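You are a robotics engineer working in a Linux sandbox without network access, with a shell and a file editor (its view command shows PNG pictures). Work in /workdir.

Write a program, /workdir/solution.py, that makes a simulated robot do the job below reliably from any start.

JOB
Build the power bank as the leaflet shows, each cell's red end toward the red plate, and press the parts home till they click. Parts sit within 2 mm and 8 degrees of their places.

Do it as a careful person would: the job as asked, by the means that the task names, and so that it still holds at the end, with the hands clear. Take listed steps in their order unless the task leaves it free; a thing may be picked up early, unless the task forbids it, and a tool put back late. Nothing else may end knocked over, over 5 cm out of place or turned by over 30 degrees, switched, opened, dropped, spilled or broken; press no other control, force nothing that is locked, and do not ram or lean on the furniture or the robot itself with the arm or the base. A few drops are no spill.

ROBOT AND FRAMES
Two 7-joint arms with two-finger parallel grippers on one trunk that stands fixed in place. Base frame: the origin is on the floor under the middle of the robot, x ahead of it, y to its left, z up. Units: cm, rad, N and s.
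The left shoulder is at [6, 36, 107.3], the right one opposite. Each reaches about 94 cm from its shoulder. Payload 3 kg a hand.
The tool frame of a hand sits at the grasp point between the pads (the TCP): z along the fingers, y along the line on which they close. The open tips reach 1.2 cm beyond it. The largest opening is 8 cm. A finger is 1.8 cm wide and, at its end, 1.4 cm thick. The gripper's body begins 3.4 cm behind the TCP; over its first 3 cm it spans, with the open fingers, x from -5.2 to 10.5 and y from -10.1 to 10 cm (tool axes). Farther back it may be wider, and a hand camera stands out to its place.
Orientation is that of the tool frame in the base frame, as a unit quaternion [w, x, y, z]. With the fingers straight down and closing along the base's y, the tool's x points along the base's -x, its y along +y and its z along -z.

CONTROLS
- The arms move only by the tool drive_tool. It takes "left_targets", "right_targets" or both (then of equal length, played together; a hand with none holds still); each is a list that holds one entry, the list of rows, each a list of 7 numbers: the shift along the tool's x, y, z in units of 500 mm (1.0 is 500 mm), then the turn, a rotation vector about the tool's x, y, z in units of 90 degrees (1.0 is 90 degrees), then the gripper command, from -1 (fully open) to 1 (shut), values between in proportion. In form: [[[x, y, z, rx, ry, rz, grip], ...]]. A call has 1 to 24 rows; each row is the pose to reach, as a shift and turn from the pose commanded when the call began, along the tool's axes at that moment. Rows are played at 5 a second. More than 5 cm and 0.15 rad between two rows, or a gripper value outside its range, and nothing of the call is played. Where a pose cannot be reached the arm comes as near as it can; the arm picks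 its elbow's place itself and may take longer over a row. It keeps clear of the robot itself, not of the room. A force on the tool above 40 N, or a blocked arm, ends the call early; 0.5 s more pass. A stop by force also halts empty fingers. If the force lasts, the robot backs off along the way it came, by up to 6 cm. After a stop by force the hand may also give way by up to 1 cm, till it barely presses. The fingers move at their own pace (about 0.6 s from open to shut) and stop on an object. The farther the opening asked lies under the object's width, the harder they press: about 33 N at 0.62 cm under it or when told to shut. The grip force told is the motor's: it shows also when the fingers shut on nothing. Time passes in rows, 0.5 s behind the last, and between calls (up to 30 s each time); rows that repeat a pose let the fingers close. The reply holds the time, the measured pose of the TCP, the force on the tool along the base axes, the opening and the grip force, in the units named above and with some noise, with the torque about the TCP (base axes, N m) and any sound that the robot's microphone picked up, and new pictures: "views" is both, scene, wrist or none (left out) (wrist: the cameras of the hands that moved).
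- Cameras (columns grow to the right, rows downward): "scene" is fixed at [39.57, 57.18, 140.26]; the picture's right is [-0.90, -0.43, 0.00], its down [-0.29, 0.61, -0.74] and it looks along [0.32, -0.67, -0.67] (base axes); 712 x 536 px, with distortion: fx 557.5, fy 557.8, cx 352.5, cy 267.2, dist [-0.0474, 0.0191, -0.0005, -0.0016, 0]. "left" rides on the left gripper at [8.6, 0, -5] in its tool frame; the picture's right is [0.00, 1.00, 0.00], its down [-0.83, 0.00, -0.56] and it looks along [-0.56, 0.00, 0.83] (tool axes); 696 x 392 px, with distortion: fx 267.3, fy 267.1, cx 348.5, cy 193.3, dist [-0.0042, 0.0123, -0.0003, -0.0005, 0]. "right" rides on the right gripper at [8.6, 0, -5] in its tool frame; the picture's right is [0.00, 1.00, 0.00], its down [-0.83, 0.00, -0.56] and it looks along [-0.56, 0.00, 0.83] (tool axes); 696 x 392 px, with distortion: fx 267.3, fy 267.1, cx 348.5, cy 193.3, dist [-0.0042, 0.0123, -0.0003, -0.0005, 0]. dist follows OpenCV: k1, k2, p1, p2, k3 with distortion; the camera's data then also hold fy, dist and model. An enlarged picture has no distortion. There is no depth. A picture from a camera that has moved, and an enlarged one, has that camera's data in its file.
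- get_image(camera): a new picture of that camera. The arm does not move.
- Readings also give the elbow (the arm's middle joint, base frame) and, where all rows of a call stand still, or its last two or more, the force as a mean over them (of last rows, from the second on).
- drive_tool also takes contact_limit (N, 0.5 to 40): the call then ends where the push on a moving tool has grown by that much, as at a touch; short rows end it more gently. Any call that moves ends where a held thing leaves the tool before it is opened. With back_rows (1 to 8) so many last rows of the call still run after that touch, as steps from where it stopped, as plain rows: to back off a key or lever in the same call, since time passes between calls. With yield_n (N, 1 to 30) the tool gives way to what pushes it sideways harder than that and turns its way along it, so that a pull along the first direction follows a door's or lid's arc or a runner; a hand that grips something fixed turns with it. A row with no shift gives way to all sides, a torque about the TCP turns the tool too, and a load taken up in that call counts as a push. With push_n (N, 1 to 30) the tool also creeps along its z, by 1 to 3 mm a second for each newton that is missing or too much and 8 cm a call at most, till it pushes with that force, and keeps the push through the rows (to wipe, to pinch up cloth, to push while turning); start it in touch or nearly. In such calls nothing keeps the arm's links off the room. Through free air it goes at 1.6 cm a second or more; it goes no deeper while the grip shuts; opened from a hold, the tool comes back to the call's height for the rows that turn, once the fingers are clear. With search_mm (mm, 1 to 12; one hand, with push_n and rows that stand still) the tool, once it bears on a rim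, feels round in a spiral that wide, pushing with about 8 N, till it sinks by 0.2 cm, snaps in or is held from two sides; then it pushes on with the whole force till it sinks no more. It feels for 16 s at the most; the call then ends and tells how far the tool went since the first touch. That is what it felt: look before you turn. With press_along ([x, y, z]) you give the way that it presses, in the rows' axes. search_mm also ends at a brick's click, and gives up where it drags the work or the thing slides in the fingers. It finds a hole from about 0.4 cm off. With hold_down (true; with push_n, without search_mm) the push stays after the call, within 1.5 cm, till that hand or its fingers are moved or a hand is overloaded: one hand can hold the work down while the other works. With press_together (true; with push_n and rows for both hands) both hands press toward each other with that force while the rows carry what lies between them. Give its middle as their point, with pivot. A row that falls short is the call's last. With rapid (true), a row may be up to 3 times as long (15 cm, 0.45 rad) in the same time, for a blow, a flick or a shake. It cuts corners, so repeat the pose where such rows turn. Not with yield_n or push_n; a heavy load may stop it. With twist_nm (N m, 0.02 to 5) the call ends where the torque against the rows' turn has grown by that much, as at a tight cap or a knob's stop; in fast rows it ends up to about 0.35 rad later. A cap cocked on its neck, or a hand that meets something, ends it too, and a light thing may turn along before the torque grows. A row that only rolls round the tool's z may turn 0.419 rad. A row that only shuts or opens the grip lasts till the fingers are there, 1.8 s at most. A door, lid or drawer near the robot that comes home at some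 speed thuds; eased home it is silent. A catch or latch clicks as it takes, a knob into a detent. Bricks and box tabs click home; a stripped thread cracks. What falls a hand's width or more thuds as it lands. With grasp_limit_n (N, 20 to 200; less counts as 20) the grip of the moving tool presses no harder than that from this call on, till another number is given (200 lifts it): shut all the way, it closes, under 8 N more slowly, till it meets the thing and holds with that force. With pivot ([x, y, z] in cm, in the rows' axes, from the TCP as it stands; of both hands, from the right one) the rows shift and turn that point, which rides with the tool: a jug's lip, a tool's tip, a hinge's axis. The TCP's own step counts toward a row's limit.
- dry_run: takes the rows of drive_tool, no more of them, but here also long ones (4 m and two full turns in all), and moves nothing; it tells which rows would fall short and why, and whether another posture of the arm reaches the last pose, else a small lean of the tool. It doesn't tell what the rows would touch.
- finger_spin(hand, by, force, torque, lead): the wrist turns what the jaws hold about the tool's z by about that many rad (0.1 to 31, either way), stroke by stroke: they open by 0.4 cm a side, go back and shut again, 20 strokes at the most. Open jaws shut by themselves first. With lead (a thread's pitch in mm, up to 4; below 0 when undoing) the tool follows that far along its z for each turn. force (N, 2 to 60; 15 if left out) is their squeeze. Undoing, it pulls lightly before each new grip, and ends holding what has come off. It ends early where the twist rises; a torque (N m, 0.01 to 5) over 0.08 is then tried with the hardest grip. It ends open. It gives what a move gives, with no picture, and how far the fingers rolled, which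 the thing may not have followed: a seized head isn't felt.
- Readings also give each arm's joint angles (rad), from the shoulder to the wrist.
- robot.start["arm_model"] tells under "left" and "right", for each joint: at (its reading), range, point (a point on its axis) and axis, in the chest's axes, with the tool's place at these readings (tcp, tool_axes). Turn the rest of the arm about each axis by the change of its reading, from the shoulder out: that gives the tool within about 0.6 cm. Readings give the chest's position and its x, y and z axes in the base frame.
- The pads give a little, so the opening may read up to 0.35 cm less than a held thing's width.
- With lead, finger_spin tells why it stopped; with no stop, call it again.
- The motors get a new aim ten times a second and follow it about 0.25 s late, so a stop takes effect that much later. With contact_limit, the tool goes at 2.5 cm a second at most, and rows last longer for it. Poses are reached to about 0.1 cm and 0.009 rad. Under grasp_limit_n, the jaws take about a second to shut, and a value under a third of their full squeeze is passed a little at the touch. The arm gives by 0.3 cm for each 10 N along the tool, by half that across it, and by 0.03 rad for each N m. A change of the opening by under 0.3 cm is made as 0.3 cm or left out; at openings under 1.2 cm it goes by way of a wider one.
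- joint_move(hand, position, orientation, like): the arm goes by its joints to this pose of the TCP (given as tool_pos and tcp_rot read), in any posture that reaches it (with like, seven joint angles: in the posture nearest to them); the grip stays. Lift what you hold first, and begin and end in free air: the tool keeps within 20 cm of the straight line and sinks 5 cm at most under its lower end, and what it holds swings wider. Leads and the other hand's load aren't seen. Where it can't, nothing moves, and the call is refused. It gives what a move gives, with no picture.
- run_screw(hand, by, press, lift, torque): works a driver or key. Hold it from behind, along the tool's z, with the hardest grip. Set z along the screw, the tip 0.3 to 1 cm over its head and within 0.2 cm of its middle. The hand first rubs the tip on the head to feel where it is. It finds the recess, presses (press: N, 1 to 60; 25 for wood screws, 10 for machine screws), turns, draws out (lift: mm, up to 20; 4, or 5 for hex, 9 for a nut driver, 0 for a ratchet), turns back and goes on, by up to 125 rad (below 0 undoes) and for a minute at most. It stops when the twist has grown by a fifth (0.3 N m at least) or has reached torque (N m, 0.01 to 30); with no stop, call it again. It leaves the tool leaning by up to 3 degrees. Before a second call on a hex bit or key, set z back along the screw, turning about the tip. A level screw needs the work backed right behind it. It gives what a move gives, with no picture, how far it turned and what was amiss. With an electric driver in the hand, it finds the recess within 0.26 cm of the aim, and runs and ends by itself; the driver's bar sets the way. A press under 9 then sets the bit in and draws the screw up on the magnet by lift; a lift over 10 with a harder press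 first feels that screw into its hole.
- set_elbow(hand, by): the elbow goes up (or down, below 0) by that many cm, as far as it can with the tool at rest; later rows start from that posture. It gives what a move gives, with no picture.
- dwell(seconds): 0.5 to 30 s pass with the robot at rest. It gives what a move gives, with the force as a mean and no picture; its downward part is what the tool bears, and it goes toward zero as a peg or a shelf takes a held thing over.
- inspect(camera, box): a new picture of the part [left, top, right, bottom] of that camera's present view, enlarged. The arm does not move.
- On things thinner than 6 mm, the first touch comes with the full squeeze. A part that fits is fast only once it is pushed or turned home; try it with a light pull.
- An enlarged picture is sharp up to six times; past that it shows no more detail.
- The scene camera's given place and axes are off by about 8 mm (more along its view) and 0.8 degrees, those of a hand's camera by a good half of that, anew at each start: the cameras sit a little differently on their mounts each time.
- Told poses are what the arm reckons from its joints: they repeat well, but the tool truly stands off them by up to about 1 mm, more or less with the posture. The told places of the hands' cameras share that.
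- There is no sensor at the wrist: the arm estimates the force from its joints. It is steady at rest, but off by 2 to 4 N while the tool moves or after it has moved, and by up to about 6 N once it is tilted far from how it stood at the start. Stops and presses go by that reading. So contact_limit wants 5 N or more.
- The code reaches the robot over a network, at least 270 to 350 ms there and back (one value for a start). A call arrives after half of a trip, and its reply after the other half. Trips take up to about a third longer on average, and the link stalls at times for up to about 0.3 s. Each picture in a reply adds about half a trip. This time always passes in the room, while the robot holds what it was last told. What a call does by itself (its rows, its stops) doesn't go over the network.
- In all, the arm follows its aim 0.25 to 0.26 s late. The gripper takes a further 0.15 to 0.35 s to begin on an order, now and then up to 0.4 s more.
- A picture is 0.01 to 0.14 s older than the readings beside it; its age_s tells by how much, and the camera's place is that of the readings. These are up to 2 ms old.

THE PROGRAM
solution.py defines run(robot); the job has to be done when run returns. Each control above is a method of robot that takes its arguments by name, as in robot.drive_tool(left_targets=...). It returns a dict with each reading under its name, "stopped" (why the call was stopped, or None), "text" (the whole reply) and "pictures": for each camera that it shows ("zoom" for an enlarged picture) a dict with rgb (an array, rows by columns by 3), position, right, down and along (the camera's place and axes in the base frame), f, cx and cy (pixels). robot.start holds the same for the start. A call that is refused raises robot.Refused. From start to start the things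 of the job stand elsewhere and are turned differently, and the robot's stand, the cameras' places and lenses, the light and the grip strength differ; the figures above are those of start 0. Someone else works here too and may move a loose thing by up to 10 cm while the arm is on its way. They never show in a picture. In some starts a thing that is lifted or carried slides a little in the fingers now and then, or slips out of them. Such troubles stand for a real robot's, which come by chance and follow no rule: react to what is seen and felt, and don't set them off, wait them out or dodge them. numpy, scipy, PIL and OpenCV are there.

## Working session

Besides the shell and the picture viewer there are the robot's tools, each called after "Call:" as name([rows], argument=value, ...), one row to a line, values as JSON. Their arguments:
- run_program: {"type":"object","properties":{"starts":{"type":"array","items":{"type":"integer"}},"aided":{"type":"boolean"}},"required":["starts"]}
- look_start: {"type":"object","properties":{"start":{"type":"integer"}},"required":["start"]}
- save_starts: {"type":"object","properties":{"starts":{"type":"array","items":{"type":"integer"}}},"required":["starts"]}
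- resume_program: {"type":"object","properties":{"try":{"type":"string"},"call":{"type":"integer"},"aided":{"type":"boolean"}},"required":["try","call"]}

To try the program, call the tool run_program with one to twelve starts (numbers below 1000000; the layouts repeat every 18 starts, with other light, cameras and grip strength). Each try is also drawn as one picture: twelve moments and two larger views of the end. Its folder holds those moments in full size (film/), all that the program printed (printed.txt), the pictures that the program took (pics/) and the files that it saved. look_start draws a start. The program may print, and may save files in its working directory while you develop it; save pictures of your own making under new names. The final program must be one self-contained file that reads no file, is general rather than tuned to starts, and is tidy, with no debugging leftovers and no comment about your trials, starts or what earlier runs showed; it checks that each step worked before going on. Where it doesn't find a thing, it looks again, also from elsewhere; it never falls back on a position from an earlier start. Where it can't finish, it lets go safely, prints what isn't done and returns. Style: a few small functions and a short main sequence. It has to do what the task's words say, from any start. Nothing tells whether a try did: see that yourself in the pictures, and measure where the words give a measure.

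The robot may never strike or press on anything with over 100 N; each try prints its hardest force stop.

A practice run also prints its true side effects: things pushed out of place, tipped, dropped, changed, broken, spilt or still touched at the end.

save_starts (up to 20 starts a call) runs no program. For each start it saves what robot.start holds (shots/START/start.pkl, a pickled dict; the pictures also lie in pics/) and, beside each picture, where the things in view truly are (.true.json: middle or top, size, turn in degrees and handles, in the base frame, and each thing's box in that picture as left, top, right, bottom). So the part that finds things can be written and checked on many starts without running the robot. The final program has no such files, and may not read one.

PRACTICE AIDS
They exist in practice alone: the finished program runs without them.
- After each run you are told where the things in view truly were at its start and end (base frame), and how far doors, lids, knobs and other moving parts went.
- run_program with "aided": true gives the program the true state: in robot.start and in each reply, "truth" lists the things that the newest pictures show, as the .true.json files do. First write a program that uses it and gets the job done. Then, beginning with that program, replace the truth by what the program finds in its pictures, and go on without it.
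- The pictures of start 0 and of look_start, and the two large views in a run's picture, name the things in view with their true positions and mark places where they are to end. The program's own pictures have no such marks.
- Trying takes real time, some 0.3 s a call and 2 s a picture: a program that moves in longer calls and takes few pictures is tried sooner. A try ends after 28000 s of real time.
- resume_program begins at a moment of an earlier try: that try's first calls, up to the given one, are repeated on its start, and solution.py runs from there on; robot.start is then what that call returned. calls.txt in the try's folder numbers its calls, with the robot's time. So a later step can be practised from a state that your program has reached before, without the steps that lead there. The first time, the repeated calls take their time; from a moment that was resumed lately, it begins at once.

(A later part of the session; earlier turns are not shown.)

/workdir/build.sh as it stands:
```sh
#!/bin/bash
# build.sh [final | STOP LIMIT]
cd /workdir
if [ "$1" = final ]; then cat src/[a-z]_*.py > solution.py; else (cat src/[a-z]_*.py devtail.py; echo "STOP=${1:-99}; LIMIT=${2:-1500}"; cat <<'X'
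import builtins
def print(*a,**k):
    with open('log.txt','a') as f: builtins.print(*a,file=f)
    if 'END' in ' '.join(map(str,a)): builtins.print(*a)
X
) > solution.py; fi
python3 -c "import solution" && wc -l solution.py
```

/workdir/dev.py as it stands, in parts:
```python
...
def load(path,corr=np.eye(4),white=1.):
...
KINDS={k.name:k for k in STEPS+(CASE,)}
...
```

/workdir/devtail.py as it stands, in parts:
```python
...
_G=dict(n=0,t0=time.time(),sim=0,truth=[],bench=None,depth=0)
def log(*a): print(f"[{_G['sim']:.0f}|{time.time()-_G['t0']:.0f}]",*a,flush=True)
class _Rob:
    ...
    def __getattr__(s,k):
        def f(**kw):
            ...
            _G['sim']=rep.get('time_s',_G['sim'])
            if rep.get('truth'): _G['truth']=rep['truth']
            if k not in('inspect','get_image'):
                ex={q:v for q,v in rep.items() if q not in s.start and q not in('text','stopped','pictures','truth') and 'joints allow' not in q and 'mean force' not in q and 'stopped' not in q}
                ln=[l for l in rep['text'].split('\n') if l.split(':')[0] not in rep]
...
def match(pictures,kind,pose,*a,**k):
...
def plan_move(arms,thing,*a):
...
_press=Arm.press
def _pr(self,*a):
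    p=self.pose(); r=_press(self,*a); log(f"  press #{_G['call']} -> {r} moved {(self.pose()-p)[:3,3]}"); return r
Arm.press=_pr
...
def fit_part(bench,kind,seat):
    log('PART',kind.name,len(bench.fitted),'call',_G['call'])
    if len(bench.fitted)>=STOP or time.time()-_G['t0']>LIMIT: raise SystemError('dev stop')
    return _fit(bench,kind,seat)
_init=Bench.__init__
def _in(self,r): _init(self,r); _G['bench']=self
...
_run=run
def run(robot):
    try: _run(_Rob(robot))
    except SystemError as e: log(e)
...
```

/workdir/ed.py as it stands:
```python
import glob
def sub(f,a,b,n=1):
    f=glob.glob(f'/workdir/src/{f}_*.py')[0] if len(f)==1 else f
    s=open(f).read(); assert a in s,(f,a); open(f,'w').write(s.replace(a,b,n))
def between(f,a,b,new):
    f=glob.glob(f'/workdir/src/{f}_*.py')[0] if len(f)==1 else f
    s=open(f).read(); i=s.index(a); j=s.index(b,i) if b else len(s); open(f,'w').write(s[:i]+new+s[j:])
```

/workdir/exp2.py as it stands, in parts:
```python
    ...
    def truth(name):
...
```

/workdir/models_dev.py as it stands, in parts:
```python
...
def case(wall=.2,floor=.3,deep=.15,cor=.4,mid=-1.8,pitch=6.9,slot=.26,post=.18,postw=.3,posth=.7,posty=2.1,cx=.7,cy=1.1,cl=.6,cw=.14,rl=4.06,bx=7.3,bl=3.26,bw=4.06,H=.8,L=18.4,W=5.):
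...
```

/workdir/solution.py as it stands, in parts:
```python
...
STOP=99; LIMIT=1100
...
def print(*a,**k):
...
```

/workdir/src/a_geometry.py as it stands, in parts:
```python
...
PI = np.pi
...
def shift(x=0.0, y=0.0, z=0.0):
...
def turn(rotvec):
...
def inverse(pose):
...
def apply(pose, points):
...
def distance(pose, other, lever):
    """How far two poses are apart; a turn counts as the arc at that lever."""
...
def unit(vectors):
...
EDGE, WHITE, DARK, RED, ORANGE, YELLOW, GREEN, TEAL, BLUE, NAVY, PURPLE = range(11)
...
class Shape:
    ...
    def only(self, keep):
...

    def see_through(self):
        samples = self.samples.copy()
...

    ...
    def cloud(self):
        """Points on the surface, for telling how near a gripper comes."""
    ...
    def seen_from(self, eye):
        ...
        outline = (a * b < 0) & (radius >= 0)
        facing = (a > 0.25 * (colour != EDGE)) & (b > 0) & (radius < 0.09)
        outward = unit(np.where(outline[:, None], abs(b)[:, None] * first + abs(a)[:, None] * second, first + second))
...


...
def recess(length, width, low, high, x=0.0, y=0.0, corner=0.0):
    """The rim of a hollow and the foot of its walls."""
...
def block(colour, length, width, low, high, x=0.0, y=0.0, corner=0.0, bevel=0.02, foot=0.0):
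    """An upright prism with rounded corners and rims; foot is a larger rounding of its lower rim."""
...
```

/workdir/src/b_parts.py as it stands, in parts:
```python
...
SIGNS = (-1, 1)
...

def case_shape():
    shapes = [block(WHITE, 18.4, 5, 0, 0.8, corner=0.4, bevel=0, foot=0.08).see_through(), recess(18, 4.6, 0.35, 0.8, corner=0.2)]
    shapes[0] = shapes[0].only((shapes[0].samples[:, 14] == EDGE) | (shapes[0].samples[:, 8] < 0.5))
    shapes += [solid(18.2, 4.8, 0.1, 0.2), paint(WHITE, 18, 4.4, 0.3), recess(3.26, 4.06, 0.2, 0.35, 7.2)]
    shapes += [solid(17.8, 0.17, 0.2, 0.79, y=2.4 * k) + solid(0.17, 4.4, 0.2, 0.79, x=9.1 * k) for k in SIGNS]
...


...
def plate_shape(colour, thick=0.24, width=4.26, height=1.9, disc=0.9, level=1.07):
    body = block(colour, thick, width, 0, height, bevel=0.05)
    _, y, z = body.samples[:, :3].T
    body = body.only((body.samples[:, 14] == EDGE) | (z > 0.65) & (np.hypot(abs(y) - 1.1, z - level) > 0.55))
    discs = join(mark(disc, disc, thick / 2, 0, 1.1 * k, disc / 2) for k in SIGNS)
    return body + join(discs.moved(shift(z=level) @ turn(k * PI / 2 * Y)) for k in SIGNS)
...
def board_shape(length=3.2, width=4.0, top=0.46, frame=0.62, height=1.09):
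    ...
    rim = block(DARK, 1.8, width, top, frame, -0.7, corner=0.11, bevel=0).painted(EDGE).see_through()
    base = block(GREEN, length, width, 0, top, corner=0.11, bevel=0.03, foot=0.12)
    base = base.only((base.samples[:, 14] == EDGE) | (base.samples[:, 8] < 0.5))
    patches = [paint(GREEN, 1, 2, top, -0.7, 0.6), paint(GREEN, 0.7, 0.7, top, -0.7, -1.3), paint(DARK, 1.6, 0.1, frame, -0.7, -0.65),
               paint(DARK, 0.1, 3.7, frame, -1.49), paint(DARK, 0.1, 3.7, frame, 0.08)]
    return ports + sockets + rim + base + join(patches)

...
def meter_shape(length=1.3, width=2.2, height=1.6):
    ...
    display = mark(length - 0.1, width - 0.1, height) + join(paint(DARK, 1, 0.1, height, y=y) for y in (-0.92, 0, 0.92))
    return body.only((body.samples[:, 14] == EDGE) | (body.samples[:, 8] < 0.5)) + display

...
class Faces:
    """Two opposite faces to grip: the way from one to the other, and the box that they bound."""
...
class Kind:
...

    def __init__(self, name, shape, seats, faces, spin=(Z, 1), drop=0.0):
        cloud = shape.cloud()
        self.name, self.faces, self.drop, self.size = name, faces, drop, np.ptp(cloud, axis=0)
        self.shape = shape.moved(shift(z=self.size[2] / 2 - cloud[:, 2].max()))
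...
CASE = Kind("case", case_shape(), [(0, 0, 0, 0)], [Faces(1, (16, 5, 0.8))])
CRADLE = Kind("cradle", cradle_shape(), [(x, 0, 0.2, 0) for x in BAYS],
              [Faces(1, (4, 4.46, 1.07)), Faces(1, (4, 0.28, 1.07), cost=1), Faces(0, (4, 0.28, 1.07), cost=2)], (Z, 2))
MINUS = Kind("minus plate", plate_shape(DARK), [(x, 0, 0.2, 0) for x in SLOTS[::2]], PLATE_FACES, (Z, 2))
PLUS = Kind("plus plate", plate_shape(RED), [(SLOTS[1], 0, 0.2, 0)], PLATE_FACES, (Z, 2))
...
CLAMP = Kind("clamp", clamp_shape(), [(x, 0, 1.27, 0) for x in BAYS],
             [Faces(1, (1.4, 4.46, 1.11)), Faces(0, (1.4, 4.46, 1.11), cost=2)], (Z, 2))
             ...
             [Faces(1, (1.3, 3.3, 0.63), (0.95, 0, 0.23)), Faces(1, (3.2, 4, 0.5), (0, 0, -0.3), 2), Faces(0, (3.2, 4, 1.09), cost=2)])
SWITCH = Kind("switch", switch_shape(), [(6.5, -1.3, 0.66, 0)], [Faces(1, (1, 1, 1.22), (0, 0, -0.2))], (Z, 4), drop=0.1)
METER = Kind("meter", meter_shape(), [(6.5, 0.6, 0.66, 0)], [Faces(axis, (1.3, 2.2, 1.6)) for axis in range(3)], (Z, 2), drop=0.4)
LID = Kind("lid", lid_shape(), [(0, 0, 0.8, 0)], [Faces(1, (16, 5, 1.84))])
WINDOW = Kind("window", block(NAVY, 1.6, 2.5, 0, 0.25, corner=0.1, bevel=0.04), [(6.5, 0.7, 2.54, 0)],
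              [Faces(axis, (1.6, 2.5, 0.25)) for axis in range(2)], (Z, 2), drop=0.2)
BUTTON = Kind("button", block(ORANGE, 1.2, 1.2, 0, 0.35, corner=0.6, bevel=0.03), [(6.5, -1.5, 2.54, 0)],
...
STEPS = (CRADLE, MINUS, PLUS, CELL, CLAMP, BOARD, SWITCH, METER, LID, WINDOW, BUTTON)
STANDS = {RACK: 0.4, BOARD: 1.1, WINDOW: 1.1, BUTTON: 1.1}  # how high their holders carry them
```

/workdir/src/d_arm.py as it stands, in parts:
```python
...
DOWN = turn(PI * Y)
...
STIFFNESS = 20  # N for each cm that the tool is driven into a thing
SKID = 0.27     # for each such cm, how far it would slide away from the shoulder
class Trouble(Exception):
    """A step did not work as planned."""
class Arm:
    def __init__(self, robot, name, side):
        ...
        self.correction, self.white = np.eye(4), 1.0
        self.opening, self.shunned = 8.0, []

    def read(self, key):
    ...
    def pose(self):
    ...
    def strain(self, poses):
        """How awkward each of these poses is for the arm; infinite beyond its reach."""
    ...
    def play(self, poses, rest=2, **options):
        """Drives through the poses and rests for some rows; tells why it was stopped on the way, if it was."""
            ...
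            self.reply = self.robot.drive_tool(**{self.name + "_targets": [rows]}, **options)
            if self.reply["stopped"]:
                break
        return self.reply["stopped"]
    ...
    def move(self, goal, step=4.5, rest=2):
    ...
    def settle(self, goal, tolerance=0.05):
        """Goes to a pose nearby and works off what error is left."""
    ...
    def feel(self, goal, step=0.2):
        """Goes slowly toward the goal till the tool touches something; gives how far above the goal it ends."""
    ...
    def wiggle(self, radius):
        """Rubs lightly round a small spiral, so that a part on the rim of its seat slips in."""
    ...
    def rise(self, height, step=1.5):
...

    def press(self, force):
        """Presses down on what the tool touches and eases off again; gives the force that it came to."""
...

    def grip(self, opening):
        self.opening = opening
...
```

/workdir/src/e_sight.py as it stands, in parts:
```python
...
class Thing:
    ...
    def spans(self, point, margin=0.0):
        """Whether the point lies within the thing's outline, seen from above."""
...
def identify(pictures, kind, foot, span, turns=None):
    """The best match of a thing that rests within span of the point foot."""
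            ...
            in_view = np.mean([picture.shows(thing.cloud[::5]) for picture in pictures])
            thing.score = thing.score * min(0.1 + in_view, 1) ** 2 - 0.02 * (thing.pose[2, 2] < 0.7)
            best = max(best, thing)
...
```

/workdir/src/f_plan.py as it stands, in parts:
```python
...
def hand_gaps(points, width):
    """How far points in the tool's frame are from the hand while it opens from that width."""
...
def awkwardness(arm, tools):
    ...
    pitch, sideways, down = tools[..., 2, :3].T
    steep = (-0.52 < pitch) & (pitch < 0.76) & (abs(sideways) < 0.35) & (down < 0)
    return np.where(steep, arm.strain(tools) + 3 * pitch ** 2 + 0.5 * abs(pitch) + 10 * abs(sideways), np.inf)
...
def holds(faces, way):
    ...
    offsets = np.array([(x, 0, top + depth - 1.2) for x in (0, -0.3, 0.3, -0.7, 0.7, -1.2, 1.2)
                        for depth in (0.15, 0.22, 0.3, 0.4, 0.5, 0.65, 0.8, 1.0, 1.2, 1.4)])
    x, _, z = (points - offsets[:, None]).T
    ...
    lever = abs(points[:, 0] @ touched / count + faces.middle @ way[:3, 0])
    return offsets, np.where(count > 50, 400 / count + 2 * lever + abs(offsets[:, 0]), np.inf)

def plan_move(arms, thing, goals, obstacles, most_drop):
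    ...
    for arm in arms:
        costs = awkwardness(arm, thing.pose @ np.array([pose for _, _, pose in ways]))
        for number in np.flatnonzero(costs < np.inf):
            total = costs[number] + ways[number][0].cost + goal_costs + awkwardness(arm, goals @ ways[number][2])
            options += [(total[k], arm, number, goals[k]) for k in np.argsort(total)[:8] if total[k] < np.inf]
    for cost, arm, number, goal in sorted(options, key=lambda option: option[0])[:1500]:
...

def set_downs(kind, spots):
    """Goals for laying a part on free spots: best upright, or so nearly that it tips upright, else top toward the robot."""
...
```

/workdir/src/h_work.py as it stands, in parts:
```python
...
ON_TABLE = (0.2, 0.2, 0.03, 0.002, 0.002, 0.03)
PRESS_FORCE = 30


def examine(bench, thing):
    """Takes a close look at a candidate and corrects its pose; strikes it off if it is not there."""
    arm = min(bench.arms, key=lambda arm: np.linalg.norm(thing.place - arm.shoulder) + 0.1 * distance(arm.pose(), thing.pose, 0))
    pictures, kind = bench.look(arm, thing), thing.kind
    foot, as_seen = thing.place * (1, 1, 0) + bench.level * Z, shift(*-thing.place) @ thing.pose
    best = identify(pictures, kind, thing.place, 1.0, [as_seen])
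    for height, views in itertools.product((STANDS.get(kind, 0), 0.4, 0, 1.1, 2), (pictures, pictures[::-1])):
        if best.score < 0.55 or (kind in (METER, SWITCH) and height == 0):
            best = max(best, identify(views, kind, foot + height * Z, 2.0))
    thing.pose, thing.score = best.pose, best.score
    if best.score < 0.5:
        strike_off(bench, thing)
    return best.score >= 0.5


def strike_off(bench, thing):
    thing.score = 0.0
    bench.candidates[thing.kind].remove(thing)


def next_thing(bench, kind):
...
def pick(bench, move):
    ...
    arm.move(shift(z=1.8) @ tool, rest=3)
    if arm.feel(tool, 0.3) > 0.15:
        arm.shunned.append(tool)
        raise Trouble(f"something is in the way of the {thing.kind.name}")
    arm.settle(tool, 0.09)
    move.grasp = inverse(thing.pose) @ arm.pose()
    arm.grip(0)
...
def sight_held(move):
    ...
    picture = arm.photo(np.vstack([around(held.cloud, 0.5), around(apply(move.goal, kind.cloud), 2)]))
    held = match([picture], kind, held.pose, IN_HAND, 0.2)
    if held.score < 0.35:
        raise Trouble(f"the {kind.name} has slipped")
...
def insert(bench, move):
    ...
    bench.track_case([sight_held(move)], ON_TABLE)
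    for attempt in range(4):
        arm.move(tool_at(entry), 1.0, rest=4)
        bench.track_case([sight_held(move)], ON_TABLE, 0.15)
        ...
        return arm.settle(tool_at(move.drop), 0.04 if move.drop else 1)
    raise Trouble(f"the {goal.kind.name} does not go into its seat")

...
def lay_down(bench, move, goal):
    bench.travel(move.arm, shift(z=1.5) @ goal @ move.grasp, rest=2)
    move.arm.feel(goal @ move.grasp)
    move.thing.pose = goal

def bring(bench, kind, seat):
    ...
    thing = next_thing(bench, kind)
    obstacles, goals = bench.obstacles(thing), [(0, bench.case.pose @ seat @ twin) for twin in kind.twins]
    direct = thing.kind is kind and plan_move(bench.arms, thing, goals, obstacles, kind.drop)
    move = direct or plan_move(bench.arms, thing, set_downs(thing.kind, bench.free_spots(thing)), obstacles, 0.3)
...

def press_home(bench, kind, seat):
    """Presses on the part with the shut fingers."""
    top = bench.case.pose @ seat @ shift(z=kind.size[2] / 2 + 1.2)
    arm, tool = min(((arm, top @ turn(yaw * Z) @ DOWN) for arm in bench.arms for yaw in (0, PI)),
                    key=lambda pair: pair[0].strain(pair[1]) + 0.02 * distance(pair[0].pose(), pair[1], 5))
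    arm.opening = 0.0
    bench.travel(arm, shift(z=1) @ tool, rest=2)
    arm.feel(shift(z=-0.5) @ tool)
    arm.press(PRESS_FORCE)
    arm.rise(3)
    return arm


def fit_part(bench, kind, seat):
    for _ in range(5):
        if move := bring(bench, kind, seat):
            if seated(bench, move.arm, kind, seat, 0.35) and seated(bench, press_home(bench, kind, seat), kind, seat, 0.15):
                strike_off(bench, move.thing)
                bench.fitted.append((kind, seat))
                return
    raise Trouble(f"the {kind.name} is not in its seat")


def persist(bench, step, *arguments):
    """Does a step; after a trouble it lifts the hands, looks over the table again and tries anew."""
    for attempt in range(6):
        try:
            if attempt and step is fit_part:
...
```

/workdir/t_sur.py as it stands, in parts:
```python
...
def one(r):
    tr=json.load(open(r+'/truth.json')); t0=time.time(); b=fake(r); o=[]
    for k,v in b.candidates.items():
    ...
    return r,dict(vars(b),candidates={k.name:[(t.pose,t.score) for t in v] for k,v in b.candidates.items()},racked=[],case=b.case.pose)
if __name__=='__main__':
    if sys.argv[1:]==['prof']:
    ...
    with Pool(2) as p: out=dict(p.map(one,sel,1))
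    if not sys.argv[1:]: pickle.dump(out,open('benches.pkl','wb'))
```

```bash
cd /workdir && sed -i "s/and 'stopped' not in q}/and 'stop' not in q}/" devtail.py && cat > lg.sh <<'EOF'
#!/bin/bash
# lg.sh RUN FROM_REGEX [DROP_REGEX] [N]
sed -n "/$2/,\$p" /workdir/runs/*$1/log.txt | grep -v "REPLY.*{'stops so far': '[^']*'} \[\]" | grep -Ev "${3:-XXXX}" | sed 's/ r=\[[^]]*\] F=\[[^]]*\]//; s/^\[[0-9|]*\] *//; s/-0\. /0 /g; s/0\.\([0-9]\)/.\1/g; s/  */ /g; s/\[ /[/g; s/ \]/]/g' | cut -c1-170 | head -${4:-40}
EOF
chmod +x lg.sh; grep -h REPLY runs/015_start41/log.txt | grep -v "{'stops so far': '[^']*'} \[\]" | cut -c1-250; grep -i -c click runs/015_start41/*.txt; grep -B7 -m1 "stops so far" runs/015_start41/log.txt | cut -c1-200; ./lg.sh 15_start41 "PART clamp 9" "track|sight_held|  pick |feel pick|SURVEY" 50; python3 show.py x0.75 c3 15_start40 45 46 47
```

```text
[1161|722]    REPLY 538 None {'heard': 'snap', 'stops so far': '1, the hardest at 40 N'} []
[1250|784]    REPLY 576 None {'heard': 'snap', 'stops so far': '1, the hardest at 40 N'} []
runs/015_start41/calls.txt:0
runs/015_start41/log.txt:0
runs/015_start41/printed.txt:0
[684|428]   track case p[75] s=0.78 dw=[-0.01 -0.02 -0.03] r=[-0.   0.   0.3] true_err=[-0.07 -0.05  0.02]
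[687|431]   sight_held plus plate p[76] s=0.41 dw=[ 0.02 -0.01  0.  ] r=[ 0.1 -0.2 -0.7] true_err=[ 0.03 -0.07 -0.08]
[687|431]   track case p[76] s=0.74 dw=[0.03 0.02 0.  ] r=[-0.  0. -0.] true_err=[-0.04 -0.02  0.02]
[692|434]   feel insert #334 from [ 0.   -0.02  0.84] end [ 0.    0.01 -0.03] r=[ 0.2  0.1 -0. ] F=[-0.1 -0.8  2.7] gap=0.13
[704|440]   track case p[77, 78] s=0.59 dw=[-0.03  0.02 -0.05] r=[ 0.  -0.   0.3] true_err=[-0.06 -0.01 -0.03]
[704|440]   seated plus plate p[77, 78] s=0.82 dw=[ 0.    0.01 -0.06] r=[0.2 1.7 0.3] true_err=[-0.02  0.   -0.14]
[710|442]   feel press_home #342 from [-0.02 -0.03  1.51] end [ 0.03 -0.09  0.58] r=[-0.3 -0.2  0.1] F=[0.9 0.3 1.2] gap=0.0
[718|447]    REPLY 346 stopped in row 4 (left hand): the force on the tool passed its limit at 40 N (th {'stops so far': '1, the hardest at 40 N'} []
PART clamp 9 call 508
examine(.89) up=[-.02 0. 1.] clamp p[117, 118] s=.84 dw=[.15 -.01 -.15] r=[.1 1.1 0.] true_err=[.03 -.01 -.1]
plan clamp at [75.23 -4.71 73.9] right cost=9.1 w=1.4 g=[0. -.1 1.55] pitch=[-7. -8.] drop=.0 goal=[62.21 8.63 75.16] up=1.00 (.8s)
feel insert #528 from [-.04 .01 1.12] end [-.02 .02 .01] gap=1.29
seated clamp p[122, 123] s=.87 dw=[.04 0 .09] r=[-.2 1.3 -1.1] true_err=[.01 .05 -.13]
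feel press_home #536 from [.05 .04 1.5] end [.02 .05 .68] gap=.0
REPLY 538 None {'heard': 'snap', 'stops so far': '1, the hardest at 40 N'} []
press #541 -> 28.2 moved [-.06 -.01 -.07]
seated clamp p[124, 125] s=.81 dw=[.02 -.04 .01] r=[-.1 -4.1 -1.3] true_err=[-.01 -.09 -.01]
PART clamp 10 call 546
examine(.86) up=[-.02 -.01 1.] clamp p[126, 127] s=.75 dw=[0. -.05 -.07] r=[-.2 1.2 0] true_err=[0. .01 -.09]
plan clamp at [69.7 3.41 73.91] left cost=1.6 w=4.46 g=[0 0. 1.11] pitch=[-1. -0.] drop=.0 goal=[62.68 1.82 75.19] up=1.00 (.2s)
feel insert #564 from [0. .03 1.19] end [.02 -.03 .15] gap=4.39
feel insert #566 from [.06 -.05 .13] end [.03 0 .12] gap=4.39
seated clamp p[131, 132] s=.80 dw=[.01 .01 .13] r=[-.5 -1.2 -.3] true_err=[0. .02 -.09]
feel press_home #574 from [.01 .04 1.5] end [0. -.04 .73] gap=.0
REPLY 576 None {'heard': 'snap', 'stops so far': '1, the hardest at 40 N'} []
press #580 -> 29.4 moved [.04 0. -.06]
seated clamp p[133, 134] s=.77 dw=[-.03 -.04 -.03] r=[-.4 -1.5 -1.7] true_err=[-.01 0 -.06]
PART board 11 call 585
examine(.71) up=[0. -.02 1.] board p[135, 136] s=.00 dw=[.05 0 -.19] r=[-1.4 -.4 -.2] true_err=[.05 .04 -.17]
examine(.51) up=[-.01 -.1 -1.] board p[137, 138] s=.00 dw=[0. -1.17 -1.59] r=[4.2 -5.3 -88.9] 
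examine(.49) up=[-.05 0 -1.] board p[139, 140] s=.00 dw=[-.53 -.74 .04] r=[3.8 .1 178.4] 
Trying again: no board was found
find_case assembly p[142] s=.69 dw=[-.1 -.07 .11] r=[-.3 .2 .3] 
find_case assembly p[144] s=.71 dw=[-.04 .04 .07] r=[-.2 .4 .1] 
PART board 11 call 622
examine(.80) up=[.02 .01 1.] board p[145, 146] s=.55 dw=[.08 .02 -.2] r=[.4 -1.5 -.1] true_err=[.05 .06 -.14]
plan board at [6.55 -14.14 74.96] right cost=5.5 w=3.3 g=[.95 0. 1.53] pitch=[1. 0.] drop=.0 goal=[63.29 -3.67 74.19] up=1.00 (1.3s)
feel insert #638 from [.03 -.02 .85] end [.01 .05 -.03] gap=3.2
seated board p[150, 151] s=.65 dw=[.02 -.01 -.07] r=[-.1 .3 -.2] true_err=[.02 .06 -.11]
feel press_home #646 from [.06 -.01 1.46] end [-.01 .06 .53] gap=.0
press #650 -> 29.4 moved [-.02 -.01 -.01]
seated board p[152, 153] s=.68 dw=[.01 -.01 -.05] r=[.2 .1 .1] true_err=[.03 .04 -.13]
PART switch 12 call 655
examine(.78) up=[.01 1. -.01] switch p[154, 155] s=.68 dw=[.08 0 -.07] r=[.4 .6 .4] true_err=[.05 .03 -.06]
plan switch at [76.15 3.13 73.84] none (.0s)
plan switch at [76.15 3.13 73.84] none (.1s)
Trying again: there is no room to take the switch
find_case assembly p[157] s=.71 dw=[-.07 -.01 .15] r=[.1 .1 .1] 
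find_case assembly p[159] s=.70 dw=[.01 .03 .21] r=[.1 0. 0] 
PART switch 12 call 683
examine(.76) up=[0 1. -.01] switch p[160, 161] s=.82 dw=[.01 -.07 0.] r=[.3 .5 -.2] true_err=[.07 .05 0.]
plan switch at [76.17 3.15 73.9] none (.0s)
plan switch at [76.17 3.15 73.9] none (.1s)
Trying again: there is no room to take the switch
find_case assembly p[162] s=.64 dw=[.02 0 -.03] r=[.1 0 -.1] 
find_case assembly p[164] s=.66 dw=[.05 .02 .11] r=[0 .1 -.2] 
PART switch 12 call 711
examine(.69) up=[0. 1. -.01] switch p[166, 167] s=.84 dw=[.04 -.05 -.02] r=[.4 2.2 .1] true_err=[.06 .04 0.]
```

View /workdir/pics/p1.png

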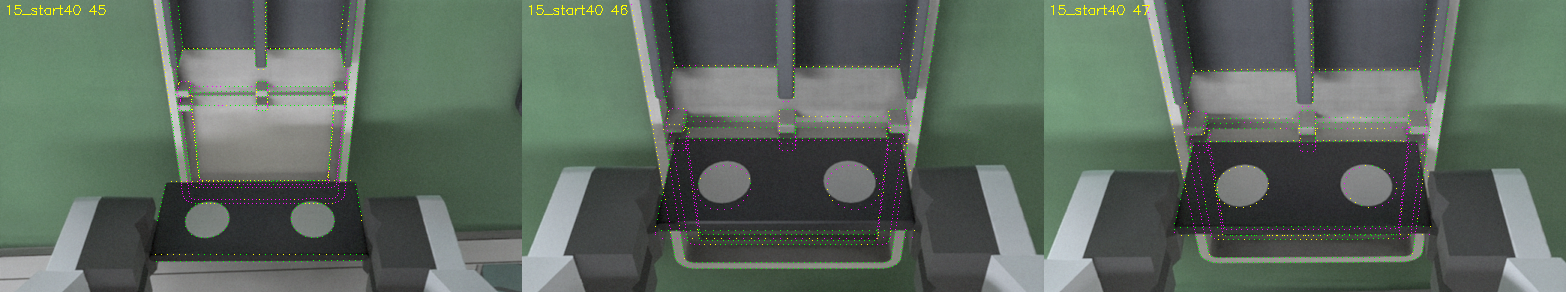

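```bash
cd /workdir && sed -n 343,347p runs/015_start41/calls.txt | cut -c1-250; cat > t_plan.py <<'EOF'
from dev import *
import pickle,sys,time
from multiprocessing import Pool
B=pickle.load(open('benches.pkl','rb'))
def arm(name,side):
    a=Arm.__new__(Arm); a.name,a.side,a.shoulder,a.shunned=name,side,np.array([6,36*side,107.3]),[]; return a
def bench(r):
    b=Bench.__new__(Bench); vars(b).update(B[r]); b.case=Thing(CASE,b.case); b.fitted=[]
    b.candidates={KINDS[k]:[Thing(KINDS[k],*t) for t in v] for k,v in b.candidates.items()}; b.arms=[arm('left',1),arm('right',-1)]
    tr=json.load(open(r+'/truth.json'))
    for k,v in b.candidates.items():
        c=np.array([t['centre'] for t in tr if k.name in t['name']])
        if len(c):
            v[:]=[t for t in v if np.linalg.norm(c-t.place,axis=1).min()<1]
            for t in v: t.pose=t.pose.copy(); t.pose[:3,3]=c[np.linalg.norm(c-t.place,axis=1).argmin()]
    return b
def one(r):
    b=bench(r); o=[]; tm=0
    for kind in STEPS:
        for seat in kind.seats:
            for n in range(4):
                th=b.candidates[kind][:1]
                th=([x for u in [b.case]+th for x in b.loose() if x.kind.radius<u.kind.radius and u.spans(x.place)]+th)[0]
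                t0=time.time(); ob=b.obstacles(th)
                d=th.kind is kind and plan_move(b.arms,th,[(0,b.case.pose@seat@t) for t in kind.twins],ob,kind.drop)
                m=d or plan_move(b.arms,th,set_downs(th.kind,b.free_spots(th)),ob,.3); tm=max(tm,time.time()-t0)
                if not m: o.append(th.kind.name[:4]+':NONE'); break
                p=np.degrees(np.arcsin([(th.pose@m.grasp)[2,0],(m.goal@m.grasp)[2,0]]))
                o.append(f"{th.kind.name[:3]}:{m.cost:.0f}"+(f"w{m.width}" if m.width!=th.kind.faces[0].size[th.kind.faces[0].axis] else '')+(f"p{p[0]:.0f}/{p[1]:.0f}" if abs(p).max()>10 else '')+(f"d{m.drop*10:.0f}" if m.drop else '')+('' if d else f'>{m.goal[2,2]:.2f}'))
                if d: break
                th.pose=max(th.kind.rests,key=lambda q:max(np.trace((q@t)[:3,:3].T@m.goal[:3,:3]) for t in th.kind.twins)); th.pose=shift(*m.goal[:2,3],b.level)@th.pose
            b.candidates[kind].pop(0); b.fitted.append((kind,seat))
    print(r[-2:],f'{tm:.0f}s',*o,flush=True)
if __name__=='__main__':
    with Pool(2) as p: p.map(one,[r for r in B if not sys.argv[1:] or r[-2:] in sys.argv[1:]],1)
EOF
python3 t_plan.py 40 41; grep SURVEY runs/015_start40/log.txt | head -1; python3 - <<'EOF'
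from t_plan import *
b=bench('runs/011_start41'); th=b.candidates[SWITCH][0]; print(b.free_spots(th),len(SWITCH.rests),len(set_downs(SWITCH,b.free_spots(th))))
EOF
python3 show.py x0.75 c3 15_start41 135 136 76
```

```text
343 712.0 s drive_tool
344 714.1 s drive_tool
345 716.1 s drive_tool
346 717.9 s drive_tool
347 719.8 s drive_tool
41 6s cra:3w0.28 cra:3w0.28 min:2 min:2 plu:2 cel:4w1.84d4 cel:6d8 cel:6d9 cel:6d9 cla:2 cla:9w1.4 boa:5 swit:NONE met:5w2.2p-30/45>0.97 met:5d4 lid:1 win:6d2 but:6d2
40 13s cra:3w0.28 cra:3w0.28 min:1 min:11w4.26 plu:1 cel:4w1.84d4 cel:5d8 cel:4w1.84d4 cel:8w1.84d13 cla:2 cla:2 boa:6 swi:23p-30/45>-0.26 swi:7p-30/45>0.97 swi:2 met:18w1.6>0.00 met:5w2.2p-30/45>0.97 met:6w2.2d4 lid:1 win:6w2.5d2 but:10d2
[91|67] SURVEY p 14 level 75.0 case [56.14  4.09 75.4 ] lid 0.87@37,-19 0.37@61,47 | cell 0.82@31,20 0.81@55,33 0.80@52,23 0.75@36,12 | cradle 0.86@53,-7 0.85@44,-12 0.50@48,-19 | board 0.89@48,-21 0.60@36,-12 | clamp 0.94@60,-6 0.90@40,-5 | minus plate 1.00@58,14 1.00@57,22 | plus plate 1.00@58,18 | meter 0.83@65,-7 0.66@44,-14 | window 0.81@61,-19 | switch 0.87@44,4 | button 0.86@62,-24 0.46@61,38
[array([45.   , -0.75 , 73.493]), array([46.5  ,  9.25 , 73.493]), array([56.25 , -0.5  , 73.493])] 54 12312
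```

View /workdir/pics/p1.png

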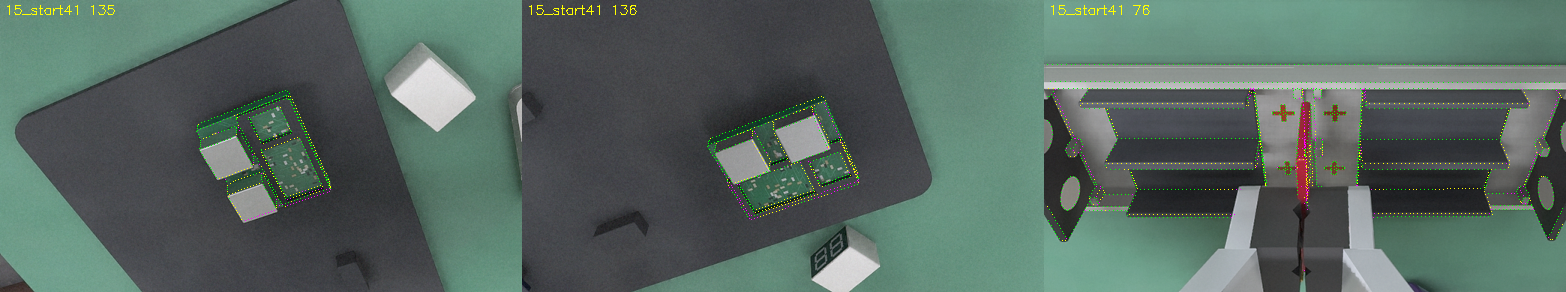

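```bash
cd /workdir && python3 - <<'EOF'
from ed import *
sub('a','facing = (a > 0.25 * (colour != EDGE)) & (b > 0) & (radius < 0.09)','facing = (a * b > 0) & (a + b > 0.45) & (radius < 0.09)')
sub('a','''    def see_through(self):''','''    def unpainted(self, where):
        """Without the samples of colour for whose points and normals that function holds."""
        return self.only((self.samples[:, 14] == EDGE) | ~where(self.samples[:, :3].T, self.samples[:, 6:9].T))

    def see_through(self):''')
sub('b','''def case_shape():
    shapes = [block(WHITE, 18.4, 5, 0, 0.8, corner=0.4, bevel=0, foot=0.08).see_through(), recess(18, 4.6, 0.35, 0.8, corner=0.2)]
    shapes[0] = shapes[0].only((shapes[0].samples[:, 14] == EDGE) | (shapes[0].samples[:, 8] < 0.5))
''','''def on_top(_, normal):
    return normal[2] > 0.5


def case_shape():
    shell = block(WHITE, 18.4, 5, 0, 0.8, corner=0.4, bevel=0, foot=0.08)
    shapes = [shell.unpainted(on_top).see_through(), recess(18, 4.6, 0.35, 0.8, corner=0.2)]
''')
sub('b','''    _, y, z = body.samples[:, :3].T
    body = body.only((body.samples[:, 14] == EDGE) | (z > 0.65) & (np.hypot(abs(y) - 1.1, z - level) > 0.55))
''','''    body = body.unpainted(lambda point, _: (point[2] < 0.65) | (np.hypot(abs(point[1]) - 1.1, point[2] - level) < 0.55))
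''')
sub('b','''foot=0.12)
    base = base.only((base.samples[:, 14] == EDGE) | (base.samples[:, 8] < 0.5))
''','''foot=0.12).unpainted(on_top)
''')
sub('b','return ports + sockets','return ports.unpainted(lambda _, normal: normal[2] < 0.5) + sockets')
sub('b','return body.only((body.samples[:, 14] == EDGE) | (body.samples[:, 8] < 0.5)) + display','return body.unpainted(on_top) + display')
sub('b','''[(6.5, -1.3, 0.66, 0)], [Faces(1, (1, 1, 1.22), (0, 0, -0.2))], (Z, 4), drop=0.1)''','''[(6.5, -1.3, 0.66, 0)],
              [Faces(1, (1, 1, 1.22), (0, 0, -0.2)), Faces(2, (0.5, 0.5, 1.61), cost=2)], (Z, 4), drop=0.1)''')
EOF
python3 - <<'EOF'
from t_plan import *
b=bench('runs/011_start40'); b.candidates[MINUS].pop(0); b.fitted=[(CRADLE,s) for s in CRADLE.seats]+[(MINUS,MINUS.seats[0])]; th=b.candidates[MINUS][0]; ob=b.obstacles(th)
for P in (th.pose,b.case.pose@MINUS.seats[1]):
    T=P@shift(z=1.65)@turn(PI/2*Z)@DOWN; q=apply(inverse(T),ob); g=hand_gaps(q,.24); print(g.min(),q[g.argmin()],awkwardness(b.arms[0],np.array([T,T@turn(PI*Z)])))
print(th.pose)
EOF
python3 t_plan.py | sort | sed 's/cra:3w0.28/c/g'
```

```text
1.366598333358783 [-0.435 -1.736  2.567] [0.424 0.242]
0.0 [-1.717 -9.318 -3.194] [  inf 0.043]
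[[-0.07  -0.998 -0.005 57.3  ]
 [ 0.998 -0.07   0.001 22.3  ]
 [-0.002 -0.005  1.    76.3  ]
 [ 0.     0.     0.     1.   ]]
38 8s cra:13w0.28p-24/-22 c min:2 min:2 plu:2 cel:6d8 cel:6d8 cel:4w1.84d4 cel:6d9 cla:2 cla:3p15/15 boa:8 swi:6p-30/45>0.97 swi:2 met:5w2.2p-30/45>0.97 met:5d4 lid:3 win:6w2.5d2 but:6d2
39 11s cra:7w0.28p-23/-22 c min:2 min:2 plu:2 cel:6d8 cel:6p-15/-0d9 cel:6d9 cel:6d9 cla:1 cla:7w1.4 boa:5 swi:25w1.61>0.00 swi:7p45/-30>0.97 swi:2 met:19w1.6>0.00 met:6w2.2p-22/45>0.92 met:5d4 lid:1 win:6w2.5d2 but:6d2
40 13s c c min:1 min:11w4.26 plu:1 cel:4w1.84d4 cel:5d8 cel:4w1.84d4 cel:8w1.84d13 cla:2 cla:2 boa:6 swi:23p-30/45>-0.26 swi:7p-30/45>0.97 swi:2 met:18w1.6>0.00 met:5w2.2p-30/45>0.97 met:6w2.2d4 lid:1 win:6w2.5d2 but:10d2
41 6s c c min:2 min:2 plu:2 cel:4w1.84d4 cel:6d8 cel:6d9 cel:6d9 cla:2 cla:9w1.4 boa:5 swi:27w1.61p-15/-15>0.00 swi:7p-30/45>0.97 swi:2 met:5w2.2p-30/45>0.97 met:5d4 lid:1 win:6d2 but:6d2
42 9s cra:42>-1.00 cra:41>-1.00 cra:41>-1.00 cra:41>-1.00 c min:2 min:2 plu:2 cel:4w1.84d4 cel:6d8 cel:4w1.84d4 cel:6d9 cla:1 clam:NONE boa:5 swi:7p-30/45>0.97 swi:2 met:18>0.00 met:5p45/-30>0.97 met:5d4 lid:1 win:6w2.5d2 but:6d2
43 9s c c min:2 min:2 plu:2 cel:5w1.84d5 cel:6d8 cel:4w1.84d4 cel:6d9 cla:8w1.4 cla:2 boa:5 swi:7p-30/45>0.97 swi:2 met:18w1.6>0.00 met:5w2.2p-30/45>0.97 met:5d4 lid:1 win:6d2 but:6d2
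44 16s c swi:25p45/-23>-0.38 c min:2 min:2 plu:2 cel:4w1.84d4 cel:6d8 cel:5w1.84d4 cel:6d9 cla:1 cla:1 boa:5 swi:7p45/-30>0.97 swi:3p-22/-22 met:6w2.2p-30/45>0.97 met:5d4 lid:1 win:6w2.5d2 but:6d2
45 10s c c min:2 min:4p-15/-15 plu:2 cel:4w1.84d4 cel:6d8 cel:5w1.84d5 cel:8p-15/-15d10 cla:1 cla:1 boa:6 swi:8p45/-30>0.97 swi:2 met:8w2.2p-30/45>0.97 met:5d4 lid:1 win:6w2.5d2 but:6d2
46 9s c c min:2 min:2 plu:2 cel:4w1.84d4 cel:5d8 cel:4w1.84d4 cel:6d9 cla:1 cla:7w1.4 boa:6 swi:19>0.00 swi:7p-30/45>0.97 swi:2 met:5p-31/45>0.97 met:5d4 lid:1 win:6d2 but:6d2
47 5s c cra:42>-1.00 cra:41>-1.00 cra:41>-1.00 cra:41>-1.00 min:2 min:3p-15/-15 plu:2 cel:4w1.84d4 cel:6d8 cel:9w1.84d5 cel:7p-0/-15d10 cla:1 cla:5p-15/-15 boa:5 swi:22>0.00 swi:7p-30/45>0.97 swi:2 met:5w2.2p-30/45>0.97 met:5d4 lid:1 win:8d2 but:7d2
48 9s c c min:2 min:2 plu:2 cel:4w1.84d4 cel:6d8 cel:4w1.84d4 cel:6d9 cla:1 cla:2 boa:5 swi:6p-30/45>0.97 swi:2 met:5w2.2p-30/45>0.97 met:5d4 lid:1 win:6w2.5d2 but:6d2
49 8s swi:8p-30/45>0.97 c cra:46p-30/-30>-1.00 cra:41>-1.00 cra:41>-1.00 cra:41>-1.00 min:2 min:2 plu:2 cel:4w1.84d4 cel:6d8 cel:4w1.84d4 cel:6d9 cla:10w1.4p-30/-30 cla:10w1.4p-22/-22 boa:5 swi:2 met:5w2.2p-30/45>0.97 met:5d4 lid:1 win:6w2.5d2 but:6d2
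50 7s swi:25p-30/45>-0.26 c c min:2 min:2 plu:2 cel:5w1.84d5 cel:6d8 cel:6d9 cel:6d9 cla:1 cla:3 boa:5 swi:7p-30/45d3>0.97 swi:2 met:6w2.2p-23/45>0.92 met:5d4 lid:1 win:7w2.5d2 but:7d2
51 7s c cra:46p-23/-23>-1.00 cra:41>-1.00 cra:41>-1.00 cra:41>-1.00 min:2 min:2 plu:2 cel:4w1.84d4 cel:6d8 cel:4w1.84d4 cel:6d9 cla:3 cla:2 boa:5 swi:7p-30/45>0.97 swi:2 met:8w2.2p37/-30>0.92 met:5d4 lid:1 win:8d2 but:8d2
52 8s c c min:2 min:2 plu:2 cel:4w1.84d4 cel:5d8 cel:4w1.84d4 cel:6d9 cla:1 cla:2 boa:7 swi:6p-30/45>0.97 swi:2 met:19w1.6p-15/-15>0.00 met:5w2.2p-30/45>0.97 met:5d4 lid:1 win:7d2 but:8d2
53 4s swi:17p-22/45d3>0.92 c cra:44p-15/-15>-1.00 cra:41>-1.00 cra:41>-1.00 cra:41>-1.00 min:2 min:3 plu:2 cel:3w1.84d4 cel:6d8 cel:7w1.84p-23/-22d5 cel:7p0/-15d10 cla:3p-15/-15 cla:5p-15/-15 boa:5 swi:2 met:6w2.2p-23/45>0.92 met:5d4 lid:1 win:10d2 but:9d2
54 6s c cra:44p-15/-15>-1.00 cra:41>-1.00 cra:41>-1.00 cra:41>-1.00 min:4p-23/-22 min:6p-30/-30 plu:4p-23/-22 cel:5w1.84d4 cel:7p-0/-15d10 cel:16w1.84p36/37>0.97 cel:3w1.84d4 cel:6d9 cla:4p-15/-15 cla:14w1.4p37/37 boa:5 swi:7p-30/45>0.97 swi:2 met:20w1.6p-15/-15>0.00 met:5w2.2p-30/45>0.97 met:5d4 lid:1 win:8d2 but:7d2
55 8s c c min:3p-15/-15 min:3p-15/-15 plu:3p-15/-15 cel:4w1.84d4 cel:6d8 cel:7w1.84d5 cel:8p-22/8d9 cla:3p-15/-15 cla:7p-30/-30 boa:5 swi:7p-30/45>0.97 swi:2 met:6w2.2p45/-30>0.97 met:5d4 lid:8p30/30 win:6w2.5d2 but:6d2
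```

```bash
cd /workdir && python3 - <<'EOF'
from ed import *
sub('e','- 0.02 * (thing.pose[2, 2] < 0.7)','- 0.03 * (1 - thing.pose[2, 2]) ** 2')
sub('f','(-0.52 < pitch)','(-0.62 < pitch)')
sub('f','count > 50','count > 24')
sub('f','for _, _, pose in ways]))','for _, _, pose in ways])) + 0.02 * distance(arm.pose(), thing.pose, 0)')
sub('f','''            options += [(total[k], arm, number, goals[k]) for k in np.argsort(total)[:8] if total[k] < np.inf]''',
'''            pitches = np.round(goals[:, 2] @ ways[number][2][:, 0], 1)
            for pitch in np.unique(pitches[total < np.inf]):
                easiest = [k for k in np.argsort(np.where(pitches == pitch, total, np.inf))[:4] if pitches[k] == pitch]
                options += [(total[k], arm, number, goals[k]) for k in easiest if total[k] < np.inf]''')
sub('f','for depth in (0.15, 0.22, 0.3,','for depth in (0.12, 0.18, 0.24, 0.3,')
sub('f','''def set_downs(''','''def seatings(kind, pose):
    """Goals for putting a part into its seat; a plate may enter its slot with a little lean."""
    leans = [(0, 0)] + [(cost, k * steps * PI / 24) for k in SIGNS for cost, steps in ((8, 1), (18, 2)) if kind in (MINUS, PLUS)]
    return [(cost, pose @ twin @ shift(z=-0.6) @ turn(lean * Y) @ shift(z=0.6)) for twin in kind.twins for cost, lean in leans]


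def set_downs(''')
sub('b','spin=(Z, 1), drop=0.0):','spin=(Z, 1), drop=0.0, clicks=False):')
sub('b','self.name, self.faces, self.drop, self.size = name, faces, drop, np.ptp','self.name, self.faces, self.drop, self.clicks, self.size = name, faces, drop, clicks, np.ptp')
sub('b','cost=2)], (Z, 2))\nBOARD','cost=2)], (Z, 2), clicks=True)\nBOARD')
sub('b','(Z, 4), drop=0.1)','(Z, 4), drop=0.1, clicks=True)')
sub('b','(Z, 2), drop=0.4)','(Z, 2), drop=0.4, clicks=True)')
sub('b','(16, 5, 1.84))])','(16, 5, 1.84))], clicks=True)')
sub('b','drop=0.2)','drop=0.2, clicks=True)',2)
between('d','    def press','    def grip','''    def lower(self, goal):
        """Lowers a part into a seat, with a wiggle if it catches on the rim; gives how far above the goal it ends."""
        for radius in (0.1, 0.17):
            if (height := self.feel(goal)) < 0.2:
                return height
            self.wiggle(radius)
        return self.feel(goal)

    def press(self, force):
        """Presses down on what the tool touches, up to that force or a click, and eases off again."""
        way = -Z - SKID * unit((self.pose()[:3, 3] - self.shoulder) * (1, 1, 0))
        depth, clicks = 0.0, self.clicks
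        while self.clicks == clicks and depth < 2 and (missing := force - self.read("contact_force")[2]) > 2:
            step = min(0.8 * missing / STIFFNESS, 0.45)
            if self.play([shift(*way * step * k / 3) @ self.pose() for k in (1, 2, 3)]):
                return
            depth += step
        self.play([shift(*-way * depth * k / 3) @ self.pose() for k in (1, 2, 3)], rest=0)

''')
sub('d','''            if self.reply["stopped"]:
                break''','''            self.clicks += any(sound in str(self.reply.get("heard")) for sound in ("snap", "click"))
            if self.reply["stopped"]:
                break''')
sub('d','self.opening, self.shunned = 8.0, []','self.opening, self.clicks, self.shunned = 8.0, 0, []')
between('h','PRESS_FORCE','def strike_off','''

def examine(bench, thing):
    """Takes a close look at a candidate and corrects its pose; strikes it off if it is not there."""
    arm = min(bench.arms, key=lambda arm: np.linalg.norm(thing.place - arm.shoulder) + 0.2 * distance(arm.pose(), thing.pose, 0))
    pictures, kind = bench.look(arm, thing), thing.kind
    foot, as_seen = thing.place * (1, 1, 0) + bench.level * Z, shift(*-thing.place) @ thing.pose
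    best = identify(pictures, kind, thing.place, 1.0, [as_seen])
    for height in dict.fromkeys((STANDS.get(kind, 0), 0.4, 0, 1.1, 2)):
        best = max(best, *(identify(views, kind, foot + height * Z, 2.0) for views in (pictures, pictures[::-1])))
        if best.score > 0.65:
            break
    thing.pose, thing.score = best.pose, best.score
    if best.score < 0.45:
        strike_off(bench, thing)
    return best.score >= 0.45


''')
sub('h','''    thing.score = 0.0
    bench.candidates[thing.kind].remove(thing)
''','''    bench.candidates[thing.kind].remove(thing)
    thing.score = -thing.score
''')
sub('h','''    if arm.feel(tool, 0.3) > 0.15:
        arm.shunned.append(tool)
        raise Trouble(f"something is in the way of the {thing.kind.name}")
    arm.settle(tool, 0.09)
''','''    if arm.feel(tool, 0.3) > 0.2:
        arm.shunned.append(tool)
        raise Trouble(f"something is in the way of the {thing.kind.name}")
    if thing.cloud[:, 2].max() < min(bench.level + 0.95, thing.cloud[:, 2].min() + 0.45):
        arm.feel(shift(z=-0.6) @ tool, 0.1)  # a flat thing is taken with the fingertips on the table
    else:
        arm.settle(tool, 0.09)
''')
between('h','    held = match([picture], kind, held.pose, IN_HAND, 0.2)','    if held.score','''    slides = {slide: match([picture], kind, shift(z=-slide) @ held.pose, IN_HAND, 0.2) for slide in np.arange(0, 1.1, 0.13)}
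    held = slides[max(slides, key=lambda z: slides[z].score - np.linalg.norm((slides[z].place - held.place)[:2]) - 0.08 * (z > 0))]
    if held.score < 0.5:
        held = max(held, identify([picture], kind, held.place, 1.0, [shift(*-held.place) @ held.pose]))
''')
between('h','    for attempt in range(4):\n        arm.move(tool_at(entry)','    raise Trouble(f"the {goal.kind.name} does not go','''    for _ in range(4):
        arm.move(tool_at(entry), 1.0, rest=4)
        bench.track_case([sight_held(move)], ON_TABLE, 0.15)
        arm.settle(tool_at(entry))
        if arm.lower(tool_at(move.drop)) < 0.3:
            return arm.settle(tool_at(move.drop), 0.05 if move.drop else 1)
''')
sub('h','''    move.arm.feel(goal @ move.grasp)
''','''    move.arm.lower(goal @ move.grasp)
''')
sub('h','''    obstacles, goals = bench.obstacles(thing), [(0, bench.case.pose @ seat @ twin) for twin in kind.twins]
    direct = thing.kind is kind and plan_move(bench.arms, thing, goals, obstacles, kind.drop)''',
'''    obstacles = bench.obstacles(thing)
    direct = thing.kind is kind and plan_move(bench.arms, thing, seatings(kind, bench.case.pose @ seat), obstacles, kind.drop)''')
between('h','def press_home','def persist','''def press_home(bench, kind, seat):
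    """Presses on the part with the shut fingers if they meet it at the right height; gives the arm that did it."""
    top = bench.case.pose @ seat @ shift(z=kind.size[2] / 2 + 1.2)
    ways = [(arm, top @ turn(quarter * PI / 2 * Z) @ DOWN, quarter % 2) for arm in bench.arms for quarter in range(4)]
    arm, tool, _ = min(ways, key=lambda way: way[0].strain(way[1]) + 0.02 * distance(way[0].pose(), way[1], 8) + 0.5 * way[2]
                       + 50 * (not bench.clear_of_leaflet(way[1])))
    arm.opening = 0.0
    bench.travel(arm, shift(z=2) @ tool, rest=2)
    arm.settle(shift(z=2) @ tool, 0.1)
    arm.feel(shift(z=0.5) @ tool, 0.4)
    if abs(arm.feel(shift(z=-0.7) @ tool) - 0.7) < 0.45:
        arm.press(33 if kind.clicks else 15)
    arm.rise(3)
    return arm


def fit_part(bench, kind, seat):
    for _ in range(5):
        if move := bring(bench, kind, seat):
            if seated(bench, press_home(bench, kind, seat), kind, seat, 0.17):
                strike_off(bench, move.thing)
                bench.fitted.append((kind, seat))
                return
    raise Trouble(f"the {kind.name} is not in its seat")


''')
sub('t_plan.py',"[(0,b.case.pose@seat@t) for t in kind.twins]","seatings(kind,b.case.pose@seat)")
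sub('t_plan.py',"[]; return a","[]; a.pose=lambda:shift(50,0,90); return a")
sub('devtail.py',"""    if len(bench.fitted)>=STOP""","""    _save(bench)
    if len(bench.fitted)>=STOP""")
sub('devtail.py',"""_init=Bench""","""_K={k.name:k for k in STEPS+(CASE,)}
class _P(pickle.Pickler):
    def persistent_id(s,o): return o.name if isinstance(o,Kind) else 'robot' if isinstance(o,_Rob) else 'Thing' if o is Thing else None
class _U(pickle.Unpickler):
    def persistent_load(s,i): return Thing if i=='Thing' else _K.get(i)
def _save(b):
    _P(open(f"b{_G['call']}.pkl",'wb')).dump((dict(vars(b),arms=[{k:v for k,v in vars(a).items() if k in('correction','white','opening','shunned')} for a in b.arms]),_G['n']))
def _resume(robot,path):
    b=Bench(robot); d,_G['n']=_U(open(path,'rb')).load()
    for a,v in zip(b.arms,d.pop('arms')): vars(a).update(v)
    d.pop('robot'); vars(b).update(d); todo=[(k,s) for k in STEPS for s in k.seats][len(b.fitted):]
    try:
        for k,s in todo: persist(b,fit_part,k,s)
    except Trouble as e: log(e)
    for a in b.arms: b.travel(a,a.home)
_init=Bench""")
sub('devtail.py',"try: _run(_Rob(robot))","try: _resume(_Rob(robot),RESUME) if RESUME else _run(_Rob(robot))")
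sub('devtail.py',"""    p=self.pose(); r=_press(self,*a); log(f"  press #{_G['call']} -> {r} moved""","""    p=self.pose(); _G['F']=[]; r=_press(self,*a); log(f"  press #{_G['call']} F={[f[self.name+'_contact_force'][2] for f in _G.pop('F')]} moved""")
sub('devtail.py',"""            if rep.get('truth')""","""            _G.get('F',[]).append(rep)
            if rep.get('truth')""")
sub('build.sh','LIMIT=${2:-1500}','LIMIT=${2:-1500}; RESUME=\'$3\'')
EOF
./build.sh 99 1700; python3 - <<'EOF'
from t_plan import *
b=bench('runs/011_start42')
for th in b.candidates[CLAMP]:
    ob=b.obstacles(th); print(th.pose[:3]);T=th.pose@shift(z=1.2)@DOWN; q=apply(inverse(T),ob); g=hand_gaps(q,4.46); print(g.min(),q[g.argmin()],b.leaflet[:,0].min())
EOF
```

```text
1477 solution.py
[[ 0.002 -1.    -0.006 66.9  ]
 [ 1.     0.002 -0.005  2.9  ]
 [ 0.005 -0.006  1.    73.8  ]]
0.4938768878328572 [0.41  3.902 1.694] 75.0
[[-0.101 -0.995 -0.006 71.3  ]
 [ 0.995 -0.101 -0.002 -1.9  ]
 [ 0.002 -0.006  1.    73.8  ]]
0.0 [-0.691 -9.594 -3.235] 75.0
```

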